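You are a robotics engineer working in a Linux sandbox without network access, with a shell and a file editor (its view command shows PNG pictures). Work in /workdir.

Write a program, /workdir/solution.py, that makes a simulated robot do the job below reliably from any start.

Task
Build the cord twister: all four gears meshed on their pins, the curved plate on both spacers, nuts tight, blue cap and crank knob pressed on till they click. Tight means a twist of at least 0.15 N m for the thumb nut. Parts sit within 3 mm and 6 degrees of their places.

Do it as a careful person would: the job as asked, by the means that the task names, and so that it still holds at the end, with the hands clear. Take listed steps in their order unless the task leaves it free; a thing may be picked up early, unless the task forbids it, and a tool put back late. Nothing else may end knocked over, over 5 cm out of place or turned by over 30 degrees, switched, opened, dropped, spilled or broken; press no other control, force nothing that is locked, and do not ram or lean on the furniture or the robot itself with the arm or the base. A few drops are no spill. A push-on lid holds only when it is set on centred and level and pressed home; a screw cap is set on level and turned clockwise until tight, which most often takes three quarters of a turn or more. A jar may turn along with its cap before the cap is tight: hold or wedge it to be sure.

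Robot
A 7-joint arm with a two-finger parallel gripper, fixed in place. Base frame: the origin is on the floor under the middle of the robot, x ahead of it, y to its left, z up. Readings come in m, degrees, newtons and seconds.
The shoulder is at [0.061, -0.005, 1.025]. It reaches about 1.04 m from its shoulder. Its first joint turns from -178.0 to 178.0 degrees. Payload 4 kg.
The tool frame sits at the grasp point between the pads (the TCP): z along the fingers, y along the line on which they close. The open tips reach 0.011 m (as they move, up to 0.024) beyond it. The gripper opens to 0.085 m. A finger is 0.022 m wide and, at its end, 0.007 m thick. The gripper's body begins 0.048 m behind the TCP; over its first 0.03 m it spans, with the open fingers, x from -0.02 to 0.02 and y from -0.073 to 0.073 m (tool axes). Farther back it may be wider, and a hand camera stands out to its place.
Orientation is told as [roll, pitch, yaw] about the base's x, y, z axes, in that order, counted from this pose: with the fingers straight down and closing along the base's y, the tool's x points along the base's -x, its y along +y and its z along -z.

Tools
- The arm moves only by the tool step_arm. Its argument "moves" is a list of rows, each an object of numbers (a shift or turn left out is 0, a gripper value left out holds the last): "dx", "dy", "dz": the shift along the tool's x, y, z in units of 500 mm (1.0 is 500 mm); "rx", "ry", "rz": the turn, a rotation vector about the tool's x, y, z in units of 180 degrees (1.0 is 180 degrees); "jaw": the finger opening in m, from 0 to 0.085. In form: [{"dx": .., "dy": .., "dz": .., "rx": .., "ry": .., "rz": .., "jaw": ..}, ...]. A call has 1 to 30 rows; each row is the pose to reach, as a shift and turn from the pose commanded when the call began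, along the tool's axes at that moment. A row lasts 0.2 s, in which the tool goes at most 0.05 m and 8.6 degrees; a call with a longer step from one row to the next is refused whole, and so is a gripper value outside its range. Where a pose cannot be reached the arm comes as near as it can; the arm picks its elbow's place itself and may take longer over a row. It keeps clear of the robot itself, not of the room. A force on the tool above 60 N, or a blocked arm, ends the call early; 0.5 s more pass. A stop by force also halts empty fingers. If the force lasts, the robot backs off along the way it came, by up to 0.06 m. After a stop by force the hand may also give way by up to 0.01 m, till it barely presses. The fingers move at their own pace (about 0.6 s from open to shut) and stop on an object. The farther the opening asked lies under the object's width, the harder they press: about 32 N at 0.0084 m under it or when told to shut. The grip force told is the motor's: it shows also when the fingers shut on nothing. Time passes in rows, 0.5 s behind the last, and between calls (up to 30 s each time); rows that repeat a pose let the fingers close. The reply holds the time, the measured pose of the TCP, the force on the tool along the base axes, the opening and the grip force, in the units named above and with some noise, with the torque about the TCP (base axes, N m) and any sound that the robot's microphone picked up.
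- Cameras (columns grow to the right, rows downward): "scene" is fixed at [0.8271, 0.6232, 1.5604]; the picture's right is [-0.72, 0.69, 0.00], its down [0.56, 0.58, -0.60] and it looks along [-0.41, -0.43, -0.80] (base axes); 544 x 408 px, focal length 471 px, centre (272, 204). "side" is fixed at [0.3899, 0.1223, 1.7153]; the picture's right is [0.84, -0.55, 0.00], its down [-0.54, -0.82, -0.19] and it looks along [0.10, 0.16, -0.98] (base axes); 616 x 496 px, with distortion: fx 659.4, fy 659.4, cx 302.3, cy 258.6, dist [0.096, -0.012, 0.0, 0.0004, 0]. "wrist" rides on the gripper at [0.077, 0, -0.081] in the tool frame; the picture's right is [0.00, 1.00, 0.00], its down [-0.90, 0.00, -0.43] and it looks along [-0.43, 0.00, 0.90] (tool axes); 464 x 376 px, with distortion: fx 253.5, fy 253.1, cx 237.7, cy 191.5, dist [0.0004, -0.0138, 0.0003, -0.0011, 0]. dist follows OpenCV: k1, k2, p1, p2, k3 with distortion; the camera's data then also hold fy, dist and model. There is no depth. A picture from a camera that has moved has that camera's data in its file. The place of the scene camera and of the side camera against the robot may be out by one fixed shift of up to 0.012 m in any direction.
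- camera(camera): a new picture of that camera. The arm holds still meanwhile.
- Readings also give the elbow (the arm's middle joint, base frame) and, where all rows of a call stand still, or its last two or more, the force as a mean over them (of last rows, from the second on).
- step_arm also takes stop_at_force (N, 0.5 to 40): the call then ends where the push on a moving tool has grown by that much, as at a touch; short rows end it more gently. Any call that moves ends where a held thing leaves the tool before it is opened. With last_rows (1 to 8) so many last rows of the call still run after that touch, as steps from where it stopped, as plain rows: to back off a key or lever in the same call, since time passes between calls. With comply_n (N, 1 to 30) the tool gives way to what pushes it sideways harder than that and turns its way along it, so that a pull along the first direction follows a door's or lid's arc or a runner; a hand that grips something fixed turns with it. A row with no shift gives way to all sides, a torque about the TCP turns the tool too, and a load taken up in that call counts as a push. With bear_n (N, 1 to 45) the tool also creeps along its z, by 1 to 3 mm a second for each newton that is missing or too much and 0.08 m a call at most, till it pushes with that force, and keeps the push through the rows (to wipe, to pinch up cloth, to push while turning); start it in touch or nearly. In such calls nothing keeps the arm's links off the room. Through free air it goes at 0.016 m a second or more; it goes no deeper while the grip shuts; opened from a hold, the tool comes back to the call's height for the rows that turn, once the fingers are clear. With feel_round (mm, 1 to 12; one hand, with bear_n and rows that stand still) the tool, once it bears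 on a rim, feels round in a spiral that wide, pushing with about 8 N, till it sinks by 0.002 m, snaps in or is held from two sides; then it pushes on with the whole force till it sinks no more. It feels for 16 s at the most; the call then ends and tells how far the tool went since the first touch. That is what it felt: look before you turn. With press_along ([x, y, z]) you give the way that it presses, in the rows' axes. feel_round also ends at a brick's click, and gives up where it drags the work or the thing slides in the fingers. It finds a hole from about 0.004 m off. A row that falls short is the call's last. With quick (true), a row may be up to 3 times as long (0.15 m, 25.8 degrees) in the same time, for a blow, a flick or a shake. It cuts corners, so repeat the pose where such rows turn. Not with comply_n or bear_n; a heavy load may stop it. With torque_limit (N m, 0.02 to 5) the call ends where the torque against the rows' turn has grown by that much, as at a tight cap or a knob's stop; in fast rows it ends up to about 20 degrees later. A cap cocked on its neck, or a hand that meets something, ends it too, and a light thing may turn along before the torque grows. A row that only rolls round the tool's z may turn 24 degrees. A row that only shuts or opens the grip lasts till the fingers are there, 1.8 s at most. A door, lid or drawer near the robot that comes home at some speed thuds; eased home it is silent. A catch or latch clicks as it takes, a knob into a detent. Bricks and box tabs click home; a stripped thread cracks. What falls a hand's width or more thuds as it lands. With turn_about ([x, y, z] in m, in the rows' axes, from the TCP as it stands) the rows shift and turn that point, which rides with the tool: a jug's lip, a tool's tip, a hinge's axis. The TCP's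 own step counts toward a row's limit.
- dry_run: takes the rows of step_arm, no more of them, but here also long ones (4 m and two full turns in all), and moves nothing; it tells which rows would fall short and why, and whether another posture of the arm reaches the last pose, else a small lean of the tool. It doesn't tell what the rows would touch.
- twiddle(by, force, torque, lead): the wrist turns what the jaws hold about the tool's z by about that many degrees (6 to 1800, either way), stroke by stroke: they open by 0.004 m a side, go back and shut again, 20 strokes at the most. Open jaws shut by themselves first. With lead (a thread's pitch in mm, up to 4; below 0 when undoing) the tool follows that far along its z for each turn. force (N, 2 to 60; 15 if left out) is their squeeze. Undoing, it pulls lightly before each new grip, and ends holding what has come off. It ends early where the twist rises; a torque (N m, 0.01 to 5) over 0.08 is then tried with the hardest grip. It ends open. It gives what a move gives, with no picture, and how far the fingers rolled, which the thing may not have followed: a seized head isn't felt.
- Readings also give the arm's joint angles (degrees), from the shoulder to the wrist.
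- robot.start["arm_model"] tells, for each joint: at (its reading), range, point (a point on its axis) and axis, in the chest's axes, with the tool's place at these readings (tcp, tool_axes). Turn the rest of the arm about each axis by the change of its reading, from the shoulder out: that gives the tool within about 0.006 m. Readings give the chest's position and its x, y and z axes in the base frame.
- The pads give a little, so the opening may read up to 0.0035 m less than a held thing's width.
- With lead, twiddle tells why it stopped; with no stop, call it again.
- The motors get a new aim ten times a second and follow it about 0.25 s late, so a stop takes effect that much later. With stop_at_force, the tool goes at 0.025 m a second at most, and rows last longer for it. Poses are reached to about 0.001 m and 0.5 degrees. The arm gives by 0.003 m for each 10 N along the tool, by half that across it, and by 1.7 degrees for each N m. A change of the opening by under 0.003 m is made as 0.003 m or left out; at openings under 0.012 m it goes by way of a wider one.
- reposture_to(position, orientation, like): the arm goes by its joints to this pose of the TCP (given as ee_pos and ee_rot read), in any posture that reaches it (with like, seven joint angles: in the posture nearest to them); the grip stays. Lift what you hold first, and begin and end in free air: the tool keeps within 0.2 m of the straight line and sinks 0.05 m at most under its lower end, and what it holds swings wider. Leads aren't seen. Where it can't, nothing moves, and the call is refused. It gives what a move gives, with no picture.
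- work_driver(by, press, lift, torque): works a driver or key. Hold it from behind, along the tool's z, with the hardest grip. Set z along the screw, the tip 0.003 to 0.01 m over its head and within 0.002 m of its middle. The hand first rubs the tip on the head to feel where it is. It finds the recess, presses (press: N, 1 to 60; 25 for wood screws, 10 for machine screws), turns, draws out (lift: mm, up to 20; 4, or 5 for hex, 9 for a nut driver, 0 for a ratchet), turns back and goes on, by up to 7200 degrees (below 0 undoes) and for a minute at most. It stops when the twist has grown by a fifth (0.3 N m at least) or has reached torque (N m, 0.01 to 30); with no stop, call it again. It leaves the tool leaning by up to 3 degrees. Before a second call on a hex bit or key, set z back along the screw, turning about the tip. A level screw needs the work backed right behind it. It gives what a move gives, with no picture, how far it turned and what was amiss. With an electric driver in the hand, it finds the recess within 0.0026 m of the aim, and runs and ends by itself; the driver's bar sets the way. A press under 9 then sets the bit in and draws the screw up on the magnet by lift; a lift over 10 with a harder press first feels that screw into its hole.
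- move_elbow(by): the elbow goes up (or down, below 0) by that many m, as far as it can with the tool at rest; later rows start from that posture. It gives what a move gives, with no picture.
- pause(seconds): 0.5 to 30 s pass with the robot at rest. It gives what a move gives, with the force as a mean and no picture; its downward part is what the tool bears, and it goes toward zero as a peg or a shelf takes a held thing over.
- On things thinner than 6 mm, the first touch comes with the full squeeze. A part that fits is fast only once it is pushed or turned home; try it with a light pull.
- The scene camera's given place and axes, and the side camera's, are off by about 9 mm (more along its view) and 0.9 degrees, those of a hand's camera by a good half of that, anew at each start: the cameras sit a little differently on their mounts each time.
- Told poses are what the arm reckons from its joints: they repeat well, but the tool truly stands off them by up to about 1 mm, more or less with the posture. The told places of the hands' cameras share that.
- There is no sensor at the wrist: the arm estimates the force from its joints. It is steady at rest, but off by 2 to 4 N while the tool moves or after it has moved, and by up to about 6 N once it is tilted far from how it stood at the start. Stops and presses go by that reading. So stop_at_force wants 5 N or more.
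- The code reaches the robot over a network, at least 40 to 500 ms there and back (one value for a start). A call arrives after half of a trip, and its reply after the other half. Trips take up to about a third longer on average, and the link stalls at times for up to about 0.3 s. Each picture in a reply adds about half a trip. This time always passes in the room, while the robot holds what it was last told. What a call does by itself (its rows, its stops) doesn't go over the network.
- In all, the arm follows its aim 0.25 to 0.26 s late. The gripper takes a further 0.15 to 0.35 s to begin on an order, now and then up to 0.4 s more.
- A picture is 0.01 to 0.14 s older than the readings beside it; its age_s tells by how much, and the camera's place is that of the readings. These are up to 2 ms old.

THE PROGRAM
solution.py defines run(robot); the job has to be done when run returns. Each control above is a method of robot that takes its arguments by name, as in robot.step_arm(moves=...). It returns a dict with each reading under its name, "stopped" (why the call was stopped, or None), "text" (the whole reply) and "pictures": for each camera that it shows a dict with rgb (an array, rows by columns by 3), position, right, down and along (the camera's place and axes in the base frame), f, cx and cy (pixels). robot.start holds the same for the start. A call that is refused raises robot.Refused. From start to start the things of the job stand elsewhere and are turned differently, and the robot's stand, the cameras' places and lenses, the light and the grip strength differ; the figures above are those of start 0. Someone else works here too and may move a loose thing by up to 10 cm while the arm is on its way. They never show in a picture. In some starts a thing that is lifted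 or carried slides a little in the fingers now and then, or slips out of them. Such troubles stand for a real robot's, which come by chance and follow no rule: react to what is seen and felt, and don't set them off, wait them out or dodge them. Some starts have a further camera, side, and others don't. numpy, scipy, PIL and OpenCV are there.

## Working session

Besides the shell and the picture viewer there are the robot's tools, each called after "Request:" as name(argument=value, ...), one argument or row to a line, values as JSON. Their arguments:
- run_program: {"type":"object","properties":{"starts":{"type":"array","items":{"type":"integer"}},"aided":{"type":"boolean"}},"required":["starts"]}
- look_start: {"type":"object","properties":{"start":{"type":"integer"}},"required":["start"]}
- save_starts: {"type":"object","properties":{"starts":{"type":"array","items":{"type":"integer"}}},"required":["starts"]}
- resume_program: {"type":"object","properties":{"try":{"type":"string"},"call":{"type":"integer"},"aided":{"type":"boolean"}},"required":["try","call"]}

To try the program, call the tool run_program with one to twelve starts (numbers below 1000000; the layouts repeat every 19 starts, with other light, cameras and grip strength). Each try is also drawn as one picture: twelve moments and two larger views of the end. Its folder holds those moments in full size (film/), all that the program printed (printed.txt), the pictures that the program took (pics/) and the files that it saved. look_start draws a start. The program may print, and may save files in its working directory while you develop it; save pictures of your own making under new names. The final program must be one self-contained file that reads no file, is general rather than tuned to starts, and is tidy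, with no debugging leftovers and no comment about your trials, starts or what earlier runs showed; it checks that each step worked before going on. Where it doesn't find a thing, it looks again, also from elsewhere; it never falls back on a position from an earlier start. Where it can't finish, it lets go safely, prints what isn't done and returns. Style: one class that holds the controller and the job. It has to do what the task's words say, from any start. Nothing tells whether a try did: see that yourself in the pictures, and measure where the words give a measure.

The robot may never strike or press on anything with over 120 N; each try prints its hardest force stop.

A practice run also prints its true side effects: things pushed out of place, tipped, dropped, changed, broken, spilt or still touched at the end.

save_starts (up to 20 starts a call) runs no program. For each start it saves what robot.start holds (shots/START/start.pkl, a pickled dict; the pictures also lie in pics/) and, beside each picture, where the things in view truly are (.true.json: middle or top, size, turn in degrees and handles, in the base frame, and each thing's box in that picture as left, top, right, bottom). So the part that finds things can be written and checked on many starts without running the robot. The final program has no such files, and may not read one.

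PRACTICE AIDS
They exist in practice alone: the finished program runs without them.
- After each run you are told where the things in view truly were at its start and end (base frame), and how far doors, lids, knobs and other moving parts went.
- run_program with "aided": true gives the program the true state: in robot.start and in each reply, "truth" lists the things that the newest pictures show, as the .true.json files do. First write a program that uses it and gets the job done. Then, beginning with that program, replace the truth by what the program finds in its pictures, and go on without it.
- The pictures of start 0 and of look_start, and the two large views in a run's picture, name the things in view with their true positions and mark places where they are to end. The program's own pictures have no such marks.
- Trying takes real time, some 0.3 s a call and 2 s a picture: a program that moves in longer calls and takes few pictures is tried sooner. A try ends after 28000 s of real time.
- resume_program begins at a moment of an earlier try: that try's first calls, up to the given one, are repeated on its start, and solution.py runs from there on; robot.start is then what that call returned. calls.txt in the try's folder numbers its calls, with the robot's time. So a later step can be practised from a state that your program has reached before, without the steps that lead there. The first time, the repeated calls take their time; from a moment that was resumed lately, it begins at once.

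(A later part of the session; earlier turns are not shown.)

```bash
cd /workdir && ls && ls src dev && wc -l src/*.py && cat src/x_job.py
```

```text
__pycache__
dev
mont.py
pics
runs
shots
solution.py
src
start0
tr.py
v
dev:
cal_0.npz
cal_1.npz
cal_10.npz
cal_11.npz
cal_12.npz
cal_13.npz
cal_14.npz
cal_15.npz
cal_16.npz
cal_17.npz
cal_18.npz
cal_2.npz
cal_3.npz
cal_4.npz
cal_5.npz
cal_6.npz
cal_7.npz
cal_8.npz
cal_9.npz
col_0.npz
col_1.npz
col_10.npz
col_11.npz
col_12.npz
col_13.npz
col_14.npz
col_15.npz
col_16.npz
col_17.npz
col_18.npz
col_2.npz
col_3.npz
col_4.npz
col_5.npz
col_6.npz
col_7.npz
col_8.npz
col_9.npz
core0.py
crop1.py
det_0.pkl
det_1.pkl
det_10.pkl
det_11.pkl
det_12.pkl
det_13.pkl
det_14.pkl
det_15.pkl
det_16.pkl
det_17.pkl
det_18.pkl
det_2.pkl
det_3.pkl
det_4.pkl
det_5.pkl
det_6.pkl
det_7.pkl
det_8.pkl
det_9.pkl
ed.py
fake.py
hl.sh
lg.sh
lib.py
loc_011_start1.pkl
loc_011_start12.pkl
loc_011_start3.pkl
loc_011_start5.pkl
m1.py
m2.py
m3.py
map_0.npz
map_1.npz
map_10.npz
map_11.npz
map_12.npz
map_13.npz
map_14.npz
map_15.npz
map_16.npz
map_17.npz
map_18.npz
map_2.npz
map_3.npz
map_4.npz
map_5.npz
map_6.npz
map_7.npz
map_8.npz
map_9.npz
mk.sh
pv.py
sheet.py
t1.py
t10.py
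t11.py
t2.py
t3.py
t4.py
t5.py
t6.py
t7.py
t8.py
t9.py
u1.py
u10.py
u11.py
u12.py
u13.py
u14.py
u2.py
u3.py
u4.py
u5.py
u6.py
u7.py
u8.py
u9.py
w1.py
w2.py
w3.py
wrap.py
x0.npy
x1.npy
x_005_start1.npy
x_005_start13.npy
x_005_start15.npy
x_005_start17.npy
x_005_start18.npy
x_005_start5.npy

src:
a_geom.py
b_shape.py
c_vision.py
d_kit.py
e_search.py
f_hand.py
g_board.py
h_relief.py
i_spots.py
j_plan.py
x_job.py
   96 src/a_geom.py
  124 src/b_shape.py
  120 src/c_vision.py
  123 src/d_kit.py
  138 src/e_search.py
  123 src/f_hand.py
   36 src/g_board.py
  172 src/h_relief.py
  125 src/i_spots.py
  251 src/j_plan.py
  686 src/x_job.py
 1994 total


# ---------------------------------------------------------------- the controller and the job

STEPS = [(part_kind, slot) for part_kind in KINDS for slot in range(part_kind.count)]
ENTRY = {RED_GEAR.name: 36.6, HOOK_GEAR.name: 15.4, SPACER.name: 30, PLATE.name: 33,
         NUT.name: 10, CAP.name: 8, KNOB.name: 9}
FASTENED = (NUT.name, CAP.name, KNOB.name)
NUT_TORQUE = 0.25
ATTEMPTS = 7


class TwisterBuilder:
    """Moves the arm, keeps track of the parts and builds the twister.

    A step that goes wrong raises RuntimeError; the builder then frees its hand, looks at the
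    table anew and tries that step again.
    """

    def __init__(self, robot):
        self.robot = robot
        joints = robot.start["arm_model"]["point"]
        self.shoulder = (np.array(robot.start["chest position"])
                         + np.r_[joints[0][:2], joints[1][2]] @ np.array(robot.start["chest axes"]))
        self.mount, self.offsets, self.white = MOUNT, [], np.full(3, 170, np.float32)
        self.table = self.board = self.base = self.heights = self.held = None
        self.loose, self.fitted, self.phase = [], [], -90.0
        self.todo, self.clicks = list(STEPS), 0
        self.read(robot.start)

    # ------------------------------------------------------------ moving

    def read(self, reply):
        self.reply, self.opening = reply, reply["grip_width"]
        axes = Rotation.from_euler("xyz", reply["ee_rot"], degrees=True).as_matrix() @ TOOL_DOWN
        self.tcp = frame(reply["ee_pos"], axes)
        self.clicks += any(line.startswith("heard") and ("snap" in line or "click" in line)
                           for line in reply["text"].splitlines())
        if self.held and self.opening < 0.4 * self.held.width:
            name, self.held = self.held.kind.name, None
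            raise RuntimeError(f"the {name} slipped out of the fingers")

    def follow(self, poses, jaw=None, **options):
        rows = [row(inverse(self.tcp) @ pose) for pose in poses]
        if jaw is not None:
            rows[0]["jaw"] = float(np.clip(jaw, 0, WIDEST))
        self.read(self.robot.step_arm(moves=rows, **options))

    def shift(self, *steps, **options):
        """Rows that shift the tool's aim by so many millimetres along the base's axes."""
        self.follow([shifted(self.tcp, np.array(step) * MM) for step in steps], **options)

    def set_jaw(self, opening):
        self.follow([self.tcp], opening)

    def miss(self, goal):
        """How far the tool is from a pose; a degree counts as a millimetre."""
        error = inverse(goal) @ self.tcp
        return max(np.linalg.norm(error[:3, 3]), np.linalg.norm(turn_vector(error)) * MM)

    def go(self, goal, jaw=None, stride=45 * MM, settle=0, **options):
        """Goes straight to a pose.  Tells whether nothing stopped the tool."""
        for _ in range(5):
            poses = route(self.tcp, goal, self.shoulder, stride) + [goal] * settle
            self.follow(poses[:24], jaw, **options)
            if self.reply["stopped"] or len(poses) <= 24:
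                break
        return not self.reply["stopped"]

    def go_freely(self, goal, jaw=None, **options):
        if not self.go(goal, jaw, **options):
            raise RuntimeError("the hand was stopped on its way")

    def reposture(self, goal, joints):
        angles = Rotation.from_matrix(goal[:3, :3] @ TOOL_DOWN).as_euler("xyz", degrees=True)
        try:
            self.read(self.robot.reposture_to(position=goal[:3, 3].tolist(),
                                              orientation=angles.tolist(), like=joints.tolist()))
        except self.robot.Refused:
            self.go_freely(goal)

    def outline(self, opening):
        """Points on the hand and on what it holds, in the tool's frame."""
        held = [apply(self.held.hold, self.held.kind.skin[::5])] if self.held else []
        return np.vstack([finger_points(self.opening), finger_points(opening), BULK, *held])

    def raised(self, pose, points, height):
        """The pose, lifted until these points of the hand are so high over the table."""
        lowest = apply(pose, points)[:, 2].min() - self.table[2, 3]
        return shifted(pose, max(height - lowest, 0) * UP)

    def travel(self, goal, jaw=None):
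        """Goes up, across and down to a pose in free air; by the joints where rows would
        strain the wrist."""
        points, room = self.outline(self.opening if jaw is None else jaw), self.room()
        strain, joints = postures(np.array([self.tcp] + route(self.tcp, goal, self.shoulder)),
                                  self.shoulder)
        wrist = np.r_[[self.reply["joint angles"]], joints][:, 4:]
        by_joints = np.abs(np.diff(wrist, axis=0)).max() > 75 or strain[1:].max() > 2
        lowest, margin = (0.17, 0.07) if by_joints else (0.07, 0.02)
        for height in np.arange(lowest, 0.25, 0.01):
            up, over = (self.raised(pose, points, height) for pose in (self.tcp, goal))
            path = np.array([up] + route(up, over, self.shoulder, 12 * MM))
            if headroom(path, points, room.to_map, room.wide)[0].min() > margin:
                break
        if self.miss(up) > 3 * MM:
            self.go_freely(up)
        if by_joints:
            self.reposture(over, joints[-1])
        if not by_joints or jaw is not None:
            self.go_freely(over, jaw)
        if self.miss(goal) > 2 * MM:
            self.go_freely(goal, stride=30 * MM)
        if self.miss(goal) > 8 * MM:
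            raise RuntimeError("the arm couldn't get there")

    def rise(self, height):
        """Lifts the hand straight up, till all of it is so high over the table."""
        self.go(self.raised(self.tcp, self.outline(self.opening), height), stride=30 * MM)

    # ------------------------------------------------------------ looking

    def look(self):
        view = make_view(self.robot.camera(camera="wrist")["pictures"]["wrist"])
        view.opening = self.opening
        self.offsets.append((view.told @ inverse(MOUNT))[:3, 3] - self.tcp[:3, 3])
        return self.aligned(view)

    def aligned(self, view):
        """The view with its place, its blind spots and its white as they are known by now."""
        view.hand = shifted(view.told @ inverse(MOUNT), -np.median(self.offsets, 0))
        view.pose, view.white = view.hand @ self.mount, self.white
        view.cover = np.float32(np.where(finger_mask(view, self.mount, view.opening, 2), 0, 9))
        return view

    def along_board(self):
        """The easier of the two yaws that put the hand's x along the board."""
        yaw, easy = heading(self.table[:3, 0]), heading(self.table[:3, 3] - self.shoulder) + 180
        return easy + wrap(yaw - easy, 180)

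    def sweep(self, across=0.04, distance=0.28):
        """Pictures from a row of places along the board."""
        views = []
        for x in np.linspace(0.36, -0.36, 13):
            goal = viewpoint(apply(self.table, [x, across, 0]), distance, self.along_board(), 12,
                             self.shoulder)
            if views or self.heights is None:
                self.go_freely(goal, WIDEST)
            else:
                self.travel(goal, WIDEST)
            views.append(self.look())
        return views

    def board_guesses(self):
        """Where the board may be, by the fixed cameras first and then by looking round."""
        views = [make_view(picture) for picture in self.robot.start["pictures"].values()]
        guesses = [spot_board(view, self.shoulder) for view in views]
        yield from (pose for pose, score in sorted(guesses, key=lambda g: -g[1]) if score > 0.25)
        for bearing in (40, 0, -40, 80, -80):
            goal = viewpoint(self.shoulder + 0.55 * direction(bearing) - 0.25 * UP, 0.45,
                             bearing + 180, 12, self.shoulder)
            self.reposture(goal, postures(goal[None], self.shoulder)[1][0])
            pose, score = spot_board(self.look(), self.shoulder)
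            if score > 0.25:
                yield pose

    def find_the_work(self):
        """Finds the table and the base, and the camera's true place on the hand."""
        for self.table in self.board_guesses():
            goal = viewpoint(apply(self.table, [-0.035, 0, 0]), 0.34, self.along_board(), 12,
                             self.shoulder)
            self.reposture(goal, postures(goal[None], self.shoulder)[1][0])
            pair = [self.look()]
            self.go_freely(shifted(goal, 0.07 * self.table[:3, 0]), WIDEST)
            pair.append(self.look())
            points = stereo_points(*pair, self.table[2, 3] - 0.08, self.table[2, 3] + 0.13)
            if len(points) < 1000:
                continue
            self.table[2, 3] = table_level(points)
            views = self.sweep()
            base, score = find_base(self.measure(views[3:10]), self.table)
            if score > 0.5 and self.calibrate(pair + views, base):
                views = [self.aligned(view) for view in views]
                self.table[2, 3] = self.base[2, 3] - BASE_HEIGHT - BOARD_HEIGHT
                self.heights = self.measure(views)
                self.board = find_board(views, self.heights, self.table)
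                self.take_stock(views)
                return
        raise RuntimeError("the twister's base wasn't found")

    def calibrate(self, views, base):
        easy = heading(base[:3, 3] - self.shoulder) + 180
        aside = np.copysign(80, wrap(self.along_board() - easy))
        turned = []
        for yaw, lean in ((aside, -12), (0, 0), (-aside, 25), (-aside, -12)):
            target = base[:3, 3] + (0.03 if lean <= 0 else 0) * direction(easy + yaw)
            self.go_freely(viewpoint(target, 0.19, easy + yaw, lean, self.shoulder))
            turned.append(self.look())
        corners = apply(base, np.c_[box_outline(*BASE_SIZE), np.zeros(4)])
        alike = [view for view in map(self.aligned, views)
                 if in_sight(view, project(view, corners)).all()]
        if not alike:
            return False
        mount, base, share = calibrate(alike, [self.aligned(view) for view in turned], base)
        if share > 0.3:
            self.mount, self.base = mount, base
        return share > 0.3

    def measure(self, views):
        return median_map([stereo_map(a, b, self.table) for a, b in zip(views, views[1:])])[0]

    def survey(self, attempt=0):
        """Looks at the whole table anew; later attempts look from elsewhere."""
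        across, distance = ((0.04, 0.28), (-0.03, 0.25), (0.07, 0.31))[attempt % 3]
        views = self.sweep(across, distance)
        self.heights = self.measure(views)
        self.find_base_again(views)
        self.take_stock(views)

    def find_base_again(self, views):
        if self.refit(best_views(views, self.base[:3, 3])):
            return
        on_board = within(self.board, BOARD_SIZE, apply(self.table, MAP_GRID), 0.03)
        filled = (self.heights > BOARD_HEIGHT + BASE_HEIGHT - 7 * MM) & on_board
        pose, _ = find_rectangle(filled, BASE_SIZE, range(0, 180, 2))
        if pose is not None:
            pose = shifted(self.table @ pose, (BOARD_HEIGHT + BASE_HEIGHT) * UP)
            flipped = pose[:3, 0] @ self.base[:3, 0] < 0
            if self.refit(best_views(views, pose[:3, 3]), pose @ spin(180 * flipped), 4):
                return
        raise RuntimeError("the twister's base isn't to be seen")

    def take_stock(self, views):
        """Lists what may be the parts that are still to be fitted, the likeliest first."""
        ground, points = self.ground(), apply(self.table, MAP_GRID)
        measured = np.nan_to_num(self.heights)
        level = np.clip(measured - MM, ground + 7 * MM, ground + 25 * MM)
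        colours, _ = median_map(colours_at(views, points + level[..., None] * UP))
        felt = (within(self.board, BOARD_SIZE, points, -0.01)
                & (np.abs(measured - BOARD_HEIGHT) < 3 * MM))
        self.white = np.nanmedian(colours[felt], 0)
        views = [self.aligned(view) for view in views]
        built = relief_of(self.table, self.built(), ground)
        rise = measured - np.where(built > BOARD_HEIGHT + MM, cv2.dilate(built, disc(1)), built)
        outside = (np.abs(apply(inverse(self.board), points)[..., :2]) - BOARD_SIZE / 2).max(-1)
        doubt = np.clip((outside - 0.09) * 8, 0, 0.4)
        found, site = [], self.site()
        for part_kind in KINDS:
            wanted = self.wanted(part_kind)
            alike = likeness(colours, self.white, part_kind)
            spots = likely_spots(part_kind, alike, rise, doubt, wanted + 2) if wanted else []
            for merit, spot, rotation in spots:
                seeing = best_views(views, apply(self.table, spot + 0.01 * UP))
                if merit > 0.15 and len(seeing) > 1:
                    part = identify(seeing, part_kind, spot, self.table[:3, :3] @ rotation,
                                    site, 12 * MM)
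                    part.merit = merit + part.score
                    found.append(part)
        self.loose = []
        for part in sorted(found, key=lambda part: -part.merit):
            if part.merit > 0.55 and not any(overlap(part, other) for other in self.loose):
                self.loose.append(part)

    def close_views(self, point, lean=12):
< truncated lines 433-555 >
...e, relief, self.shoulder),
                             free_spots(self.table, self.board, relief, part_kind), direct)
            if move:
                part.pose = move.start
                return part, move
        raise RuntimeError(f"no {part_kind.name} was found that can be taken")

    def pick(self, part, move):
        part_kind, opening = part.kind, move.width + move.gap
        points, room = self.outline(opening), self.room()
        hover = part.pose @ move.grasp @ frame(-40 * MM * UP)
        clearance, = headroom(hover[None], points, room.to_map, room.loose)
        self.travel(shifted(hover, max(15 * MM - clearance[0], 12 * MM) * UP), opening)
        view = covered(self.look(), [])
        spinning = 3 if part_kind.teeth or tilt_of(part.pose) > 10 or part_kind is PLATE else 0.01
        pose, score = refine_pose([view], part_kind, part.pose, (2, 2, 0.2, 0.01, 0.01, spinning),
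                                  (5, 3.5, 2.5, 2, 1.5, 1.5), part_kind.rough)
        self.last_pre = view, pose, score
        if score < 0.35:
            raise RuntimeError(f"the {part_kind.name} is no longer there")
        goal = pose @ move.grasp
        clearance, = headroom(goal[None], finger_points(move.width, 2), room.to_map, room.tight)
        self.go_freely(shifted(goal, np.clip(5 * MM - clearance[0], 15 * MM, 45 * MM) * UP),
                       stride=15 * MM, settle=1)
        self.go(goal, stride=10 * MM, settle=1, stop_at_force=8)
        self.last_miss = inverse(goal) @ self.tcp
        if self.miss(goal) > 3 * MM:
            raise RuntimeError(f"the fingers met something beside the {part_kind.name}")
        self.set_jaw(0)
        if abs(self.opening - move.width) > 4 * MM:
            self.set_jaw(max(opening, self.opening + 6 * MM))
            raise RuntimeError(f"the fingers missed the {part_kind.name}")
        along = (inverse(goal) @ self.tcp)[:3, 3] * [1, 0, 1]
        self.held = Record(kind=part_kind, width=move.width,
                           hold=frame(-along) @ inverse(move.grasp))
        self.forget(part)
        self.go(shifted(self.tcp, 15 * MM * UP), stride=5 * MM)

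    def check_hold(self, view):
        """Fits the held part to a picture, for it may have turned or slid in the fingers."""
        held, solids = self.held, self.held.kind.rough
        pivot = view.hand @ frame((tip_reach(held.width) - 6 * MM) * UP)
        spins = {RED_GEAR.name: (0, -3, 3, -6, 6), HOOK_GEAR.name: (0, -7, 7)}.get(held.kind.name, [0])
        pose, score = max((refine_pose([view], held.kind, view.hand @ held.hold @ spin(a),
                                       (0.5, 0.5, 0.4, 1.5, 1.5, 2), solids=solids, pivot=pivot)
                           for a in spins), key=lambda fit: fit[1])
        fits = [(pose, score)]
        down = -pivot[2, :3]
        for drop, x, tip in product((0, 3, 6), (0, -3, 3), (0, -10, 10)):
            start = nudged(pivot, [*(drop * down + [x, 0, 0]), 0, tip, 0]) @ inverse(pivot) @ pose
            slid, score = refine_pose([view], held.kind, start, (2, 0.5, 2, 1, 6, 1),
                                      (5, 3.5, 2.5, 2, 1.5, 1.5), solids, pivot)
            fits.append((slid, score - 0.08))
        self.last_hold = fits
        held.hold = inverse(view.hand) @ max(fits, key=lambda fit: fit[1])[0]

    def aim(self, place, height=0.0):
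        """The tool's pose that has the held part so many millimetres over a place."""
        return shifted(place, height * MM * UP) @ inverse(self.held.hold)

    def gap(self, place):
        """How many millimetres the held part is over a place."""
        return ((self.tcp @ self.held.hold)[2, 3] - place[2, 3]) / MM

    def release(self):
        """Opens the fingers and lifts them off.  Returns the part as it was held last."""
        part, self.held = Record(kind=self.held.kind, pose=self.tcp @ self.held.hold), None
        self.set_jaw(self.opening + RELEASE_GAP + MM)
        return part

    def set_down(self, target):
        self.travel(self.aim(target, 25))
        self.check_hold(self.look())
        self.go_freely(self.aim(target, 8), stride=10 * MM)
        self.go(self.aim(target, -0.5), stride=2 * MM, settle=1, stop_at_force=6)
        self.note(self.release())
        self.go(shifted(self.tcp, 30 * MM * UP), stride=10 * MM)

    def set_aside(self):
        """Puts the held part on a free spot of the felt."""
        self.rise(0.1)
        held, relief = self.held, self.relief()
        room = make_room(self.table, relief, self.shoulder)
        part = Record(kind=held.kind, pose=self.tcp @ held.hold)
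        spots = free_spots(self.table, self.board, relief, held.kind)
        choices = []
        for tilt in held.kind.rests if spots else ():
            targets, costs = resting_targets(part, tilt, spots, room)
            costs = costs + hand_cost(targets @ inverse(held.hold),
                                      finger_points(held.width + RELEASE_GAP), room)
            choices.append((costs.min(), targets[costs.argmin()]))
        cost, target = min(choices, key=lambda choice: choice[0], default=(np.inf, None))
        self.set_down(target if np.isfinite(cost) else held.origin)

    # ------------------------------------------------------------ fitting

    def place_for(self, slot, turned):
        """The held part's seat as it is known now, turned about its own axis."""
        return self.base @ seat_of(self.held.kind, slot, self.phase) @ spin(turned)

    def wiggle(self, reach, push, angle):
        """Presses the held part down lightly while it goes to and fro over its pin."""
        along = np.tile([0.5, 1, 0.5, -0.5, -1, -0.5], 5)[:27]
        across = np.interp(np.arange(27), [0, 6, 20, 26], [0, 0.7, -0.7, 0])
        steps = reach * np.c_[along, across, np.zeros(27)] @ turn([0, 0, angle]).T - push * UP
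        self.shift(*steps, -push * UP, -push * UP)

    def start_on(self, slot, turned):
        """Brings the held part over its pin and a little way onto it.  Returns its seat."""
        part_kind = self.held.kind
        entry = ENTRY[part_kind.name]
        self.travel(self.aim(self.place_for(slot, turned), entry + 9))
        for attempt in range(3):
            view = self.look()
            self.check_hold(view)
            if not (self.refit([view]) or self.refit([view], slack=4)):
                raise RuntimeError("the base isn't where it was")
            place = self.place_for(slot, turned)
            self.go_freely(self.aim(place, entry + 2), stride=10 * MM, settle=1)
            self.go_freely(self.aim(place, entry - 3.7), settle=1)
            if self.gap(place) > entry - 1.9:
                self.wiggle(2.2 + attempt, 0, 60 * attempt)
            if self.gap(place) < entry - 1.9:
                return place
            self.go_freely(self.aim(place, entry + 14), stride=10 * MM)
            self.go_freely(self.aim(place, entry + 9 + 3 * attempt))
        raise RuntimeError(f"the {part_kind.name} didn't find its place")

    def lower(self, place):
        """Slides the held part down its pin, past steps and other gears' teeth."""
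        part_kind, gap = self.held.kind, np.inf
        for attempt, twist in enumerate((9, -9, 18, 4, -4, 13, -13)):
            self.go(self.aim(place, -0.5), stride=4 * MM, settle=1, stop_at_force=6)
            before, gap = gap, self.gap(place)
            if gap < 1.5 or max(before, gap) < 3:
                return
            if part_kind is HOOK_GEAR and gap > 7:
                self.go_freely(self.aim(place, gap + 1.5))
                self.go_freely(self.aim(place @ spin(twist), gap + 1.5))
                self.go(self.aim(place @ spin(twist), gap - 2.5), settle=1)
                if self.gap(place) < gap - 1.2:
                    place = place @ spin(twist)
            else:
                self.wiggle(min(1.8 + 0.3 * attempt, 2.7), 1.5, 70 * attempt)
        raise RuntimeError(f"the {part_kind.name} didn't go down")

    def rest_nut(self, place):
        """Lowers the held nut till the thread bears it."""
        for _ in range(4):
            before = self.gap(place)
            self.shift((0, 0, -1), (0, 0, -1))
            if self.gap(place) > before - 0.4 and before < 7.5:
                break

    def press(self, place):
        """Pushes the held part down step by step, till it clicks or the push is firm."""
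        clicks, rest = self.clicks, self.reply["force"][2]
        self.go(self.aim(place, 2), stride=2 * MM, settle=1, stop_at_force=6)
        for _ in range(14):
            if self.clicks > clicks or self.reply["force"][2] - rest > 22 or self.gap(place) < -2:
                break
            self.shift((0, 0, -1.5), (0, 0, -1.5))

    def over(self, place, height, opening):
        """The easiest pose with the fingers straight down, their tips so high over a place."""
        easy = heading(place[:3, 3] - self.shoulder) + 180
        poses = np.array([frame(place[:3, 3] + (height + tip_reach(opening)) * UP,
                                tool_axes(easy + yaw)) for yaw in (0, 30, -30, 60, -60, 90, -90)])
        room = self.room()
        return poses[np.argmin(np.minimum(hand_cost(poses, finger_points(opening), room), 9))]

    def press_from_above(self, part_kind, place):
        """Presses a part home with the shut fingers."""
        goal = self.over(place, part_kind.top + 12 * MM, 0)
        self.travel(goal, 0)
        self.go(shifted(goal, -30 * MM * UP), stride=2 * MM, stop_at_force=30)
        self.go(shifted(goal, 20 * MM * UP), stride=15 * MM)

    def seen_at(self, part):
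        """Looks at a part on its pin.  Returns its fit, with its offset from its seat."""
        views = self.close_views(apply(self.seat(part), part.kind.top / 2 * UP), 38)
        self.refit(views)
        others = [other for other in self.built()[1:] if other.kind is not part.kind]
        views = [covered(view, others) for view in views]
        (_, start), = search_poses(views, part.kind, [shifted(self.seat(part), 3 * MM * UP)],
                                   (0, 0, 5 * MM))
        pose, score = fit_part(views, part.kind, start, (1, 1, 2, 4, 4, 10))
        self.last_seen = views, pose, score
        return Record(kind=part.kind, pose=pose, score=score,
                      offset=(inverse(self.seat(part)) @ pose)[:3, 3] / MM)

    def tighten(self, nut, height):
        """Runs a nut down its stud from this height.  Tells whether the wrist felt it tight."""
        place = self.seat(nut)
        goal = self.over(place, (np.clip(height, 0, 6.5) + 2.5) * MM, NUT.width)
        self.travel(shifted(goal, 30 * MM * UP), NUT.width + 10 * MM)
        self.refit([self.look()])
        goal = shifted(goal, (self.seat(nut) - place)[:3, 3])
        self.go(goal, stride=10 * MM, settle=1, stop_at_force=8)
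        if self.miss(goal) > 3 * MM:
            raise RuntimeError("the fingers met something beside the thumb nut")
        for _ in range(4):
            self.read(self.robot.twiddle(by=1800, force=15, torque=NUT_TORQUE, lead=1.0))
            tight = "rose to the torque" in self.reply["text"]
            if tight or self.tcp[2, 3] < place[2, 3] + tip_reach(NUT.width) + MM:
                break
        self.go(shifted(self.tcp, 30 * MM * UP), stride=10 * MM)
        return tight

    def fit(self, part_kind, slot, direct=True):
        """Brings one part to its seat, by way of the felt if it has to be taken anew."""
        for _ in range(5):
            part, move = self.choose(part_kind, slot, direct)
            self.pick(part, move)
            self.held.origin = part.pose
            if move.seated:
                break
            self.set_down(move.target)
            direct = True
        else:
            raise RuntimeError(f"the {part_kind.name} couldn't be set upright")
        turned = heading((inverse(self.place_for(slot, 0)) @ move.target)[:3, 0])
        place = self.start_on(slot, turned)
        clicks = self.clicks
        if part_kind is NUT:
            self.rest_nut(place)
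        elif part_kind is CAP or part_kind is KNOB:
            self.press(place)
        else:
            self.lower(place)
        part = self.release()
        self.go(shifted(self.tcp, 30 * MM * UP), stride=10 * MM)
        if part_kind is RED_GEAR:
            self.phase = heading((inverse(self.base) @ part.pose)[:3, 0])
        self.fitted.append(Record(kind=part_kind, slot=slot,
                                  fast=self.clicks > clicks or part_kind.name not in FASTENED))

    def finish(self, part):
        """Checks that a part is on its pin, makes it fast, and checks that it sits."""
        for _ in range(5):
            seen = self.seen_at(part)
            sure = part.fast and part.kind.name in FASTENED
            on_pin = seen.score > (0.25 if sure else 0.4) and np.hypot(*seen.offset[:2]) < 3
            if on_pin and part.fast and seen.offset[2] < (2 if part.kind is NUT else 3):
                return
            if not on_pin or part.kind.name not in FASTENED:
                self.fitted.pop()
                raise RuntimeError(f"the {part.kind.name} doesn't sit on its place")
            if part.kind is NUT:
                part.fast = self.tighten(part, seen.offset[2])
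            else:
                clicks = self.clicks
                self.press_from_above(part.kind, self.seat(part))
                part.fast |= self.clicks > clicks
        raise RuntimeError(f"the {part.kind.name} didn't get fast")

    def do_step(self, part_kind, slot):
        for attempt in range(ATTEMPTS):
            try:
                if attempt:
                    self.recover(attempt)
                if self.wanted(part_kind) == part_kind.count - slot:
                    self.fit(part_kind, slot)
                self.finish(self.fitted[-1])
                return
            except (RuntimeError, self.robot.Refused) as trouble:
                print(f"{part_kind.name}: {trouble}")
        raise RuntimeError(f"the {part_kind.name} couldn't be fitted")

    def recover(self, attempt):
        if self.held:
            self.set_aside()
        self.rise(0.1)
        self.survey(attempt - 1)

    def withdraw(self):
        """Sets down what is held and takes the hand clear."""
        if self.heights is not None:
            try:
                if self.held:
                    self.set_aside()
            except (RuntimeError, self.robot.Refused) as trouble:
                print(trouble)
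            self.rise(0.16)

    def build(self):
        try:
            self.find_the_work()
            while self.todo:
                self.do_step(*self.todo[0])
                self.todo.pop(0)
            print("The cord twister is built.")
        except (RuntimeError, self.robot.Refused) as trouble:
            names = ", ".join(part_kind.name for part_kind, _ in self.todo)
            print(f"Not done, as {trouble}. Still to be fitted: {names}.")
        self.withdraw()


def run(robot):
    TwisterBuilder(robot).build()
```

```bash
cd /workdir && sed -n 255,390p src/x_job.py; cat dev/mk.sh; cat dev/hl.sh dev/lg.sh
```

```text
                    part = identify(seeing, part_kind, spot, self.table[:3, :3] @ rotation,
                                    site, 12 * MM)
                    part.merit = merit + part.score
                    found.append(part)
        self.loose = []
        for part in sorted(found, key=lambda part: -part.merit):
            if part.merit > 0.55 and not any(overlap(part, other) for other in self.loose):
                self.loose.append(part)

    def close_views(self, point, lean=12):
        """Three pictures of a point from near by, which also renew the heights round it."""
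        easy, room = heading(point - self.shoulder) + 180, self.room()
        fingers = finger_points(WIDEST) + 20 * MM * UP
        choices = []
        for distance, yaw in product((0.17, 0.21, 0.26), (0, 45, -45, 90, -90)):
            middle = viewpoint(point, distance, easy + yaw, lean, self.shoulder)
            poses = np.array([middle @ frame([0, y * MM, 0]) for y in (-45, 0, 45)])
            choices.append((hand_cost(poses, fingers, room).max() + 10 * distance + abs(yaw) / 200,
                            -distance, poses))
        views = []
        for pose in min(choices, key=lambda choice: choice[:2])[2]:
            if views:
                self.go_freely(pose)
            else:
                self.travel(pose, WIDEST)
            views.append(self.look())
        layers = [stereo_map(a, b, self.table) for a, b in zip(views, views[1:])]
        near = np.linalg.norm((apply(self.table, MAP_GRID) - point)[..., :2], axis=2) < 0.09
        self.heights = np.where(near, median_map(layers + [self.heights])[0], self.heights)
        return views

    def refit(self, views, base=None, slack=1):
        """Fits the base and the red gear's turn to the views.  Tells whether the base is there."""
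        base = self.base if base is None else base
        parts = self.built(base)[1:]
        held = [[Record(kind=self.held.kind, pose=view.hand @ self.held.hold)] if self.held else []
                for view in views]
        bare = [covered(view, parts + extra) for view, extra in zip(views, held)]
        geared = [covered(view, parts[1:] + extra) for view, extra in zip(views, held) if parts]

        def layout(x):
            placed = nudged(base, x)
            gear = placed @ seat_of(RED_GEAR, 0, self.phase + x[6])
            return ([(view, BASE_SOLIDS, inverse(view.pose) @ placed) for view in bare]
                    + [(view, RED_GEAR.solids, inverse(view.pose) @ gear) for view in geared])

        sigma = [1.5 * slack, 1.5 * slack, 0.3, 0.01, 0.01, slack, 5]
        reaches = (12, 10, 8, 6, 5, 3.5, 2.5, 2, 1.5, 1.5)[0 if slack > 1 else 4:]
        values, shares = fit_edges(layout, np.zeros(7), sigma, reaches) if views else (0, [np.nan])
        self.last_shares = shares
        if np.isnan(shares).all() or np.nanmean(shares) < 0.36:
            return False
        self.base, self.phase = nudged(base, values), self.phase + values[6]
        return True

    # ------------------------------------------------------------ what is where

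    def wanted(self, part_kind):
        return part_kind.count - sum(part.kind is part_kind for part in self.fitted)

    def seat(self, part):
        return self.base @ seat_of(part.kind, part.slot, self.phase)

    def built(self, base=None):
        """The base's pins and the parts on them."""
        base = self.base if base is None else base
        return [Record(kind=PINS, pose=base)] + [
            Record(kind=part.kind, pose=base @ seat_of(part.kind, part.slot, self.phase))
            for part in self.fitted]

    def likely(self, part_kind):
        return [part for part in self.loose if part.kind is part_kind][:self.wanted(part_kind)]

    def ground(self):
        return ground_of(self.table, self.board, self.base)

    def site(self):
        return Record(table=self.table, heights=self.heights,
                      ground=relief_of(self.table, self.built()[1:], self.ground()))

    def relief(self, without=None):
        """The heights of all that stands on the table, but for one part."""
        parts = self.built() + sum(map(self.likely, KINDS), [])
        others = relief_of(self.table, [part for part in parts if part is not without], self.ground())
        known = relief_of(self.table, [without] if without else [], others)
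        return np.maximum(others, clutter_of(self.heights, known))

    def room(self, without=None):
        return make_room(self.table, self.relief(without), self.shoulder)

    def forget(self, part):
        """Takes a part off the list and off the map."""
        self.loose = [other for other in self.loose if other is not part]
        under = cv2.dilate(relief_of(self.table, [part]), disc(3))
        self.heights = np.where((under > 0) & (self.heights < under + 6 * MM),
                                np.fmin(self.heights, self.ground()), self.heights)

    def note(self, part):
        """Puts a part that is known for sure at the head of the list."""
        part.merit = 2.0
        self.loose = [part] + [other for other in self.loose
                               if other is not part and not overlap(part, other)]

    # ------------------------------------------------------------ taking and setting down

    def locate(self, part):
        """Looks closely at a part and renews its pose.  Tells whether it is there."""
        middle = apply(part.pose, part.kind.middle)
        views = self.close_views(middle)
        spot, site = apply(inverse(self.table), middle), self.site()
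        found = identify(views, part.kind, spot, part.pose[:3, :3], site, 10 * MM)
        if found.score < 0.6:
            wider = identify(views, part.kind, spot, part.pose[:3, :3], site, 24 * MM)
            found = max(found, wider, key=lambda fit: fit.score)
        self.last_found = found, views
        if found.score > 0.5:
            part.pose = found.pose
            self.note(part)
        return found.score > 0.5

    def choose(self, part_kind, slot, direct):
        """Finds a part of this kind that can be taken, and how to move it."""
        for part in [part for part in self.loose if part.kind is part_kind]:
            if not any(part is other for other in self.loose):
                continue
            if not self.locate(part):
                self.loose = [other for other in self.loose if other is not part]
                if part.merit > 1:
                    raise RuntimeError(f"the {part_kind.name} isn't where it was")
                continue
            relief = self.relief(part)
            move = plan_move(part, self.base @ seat_of(part_kind, slot, self.phase),
                             make_room(self.table, relief, self.shoulder),
                             free_spots(self.table, self.board, relief, part_kind), direct)
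            if move:
                part.pose = move.start
#!/bin/bash
# mk.sh final | mk.sh SKIP [resume files]
cd /workdir
cat src/*.py > solution.py
if [ "$1" != final ]; then cat dev/wrap.py >> solution.py; echo "SKIP_TWIDDLE=$1" >> solution.py; shift; python3 -c "import sys;print('RESUME=',['/workdir/runs/'+a for a in sys.argv[1:]])" "$@" >> solution.py; fi
python3 -m py_compile solution.py && wc -l solution.py; python3 -m pyflakes solution.py 2>/dev/null | head
#!/bin/bash
/workdir/dev/lg.sh $1 $2 $3 ${4:-150} | grep -v ' \. \| gap [0-9-]*\.[0-9] \['
#!/bin/bash
# lg.sh run from to
awk -v a=$2 -v b=$3 '{c=substr($1,2)+0; if(c>=a&&c<=b) print}' /workdir/runs/$1/log.txt | sed 's/  */ /g; s/<fit<do_step.*z\(-\?[0-9]\)/ z\1/; s/<fit<do_[a-z<]*//; s/<fit[a-z<_]*//; s/, /,/g; s/stopped in row \([0-9]*\): the force on the tool changed.*/STOP\1/' | cut -c1-${4:-150}
```

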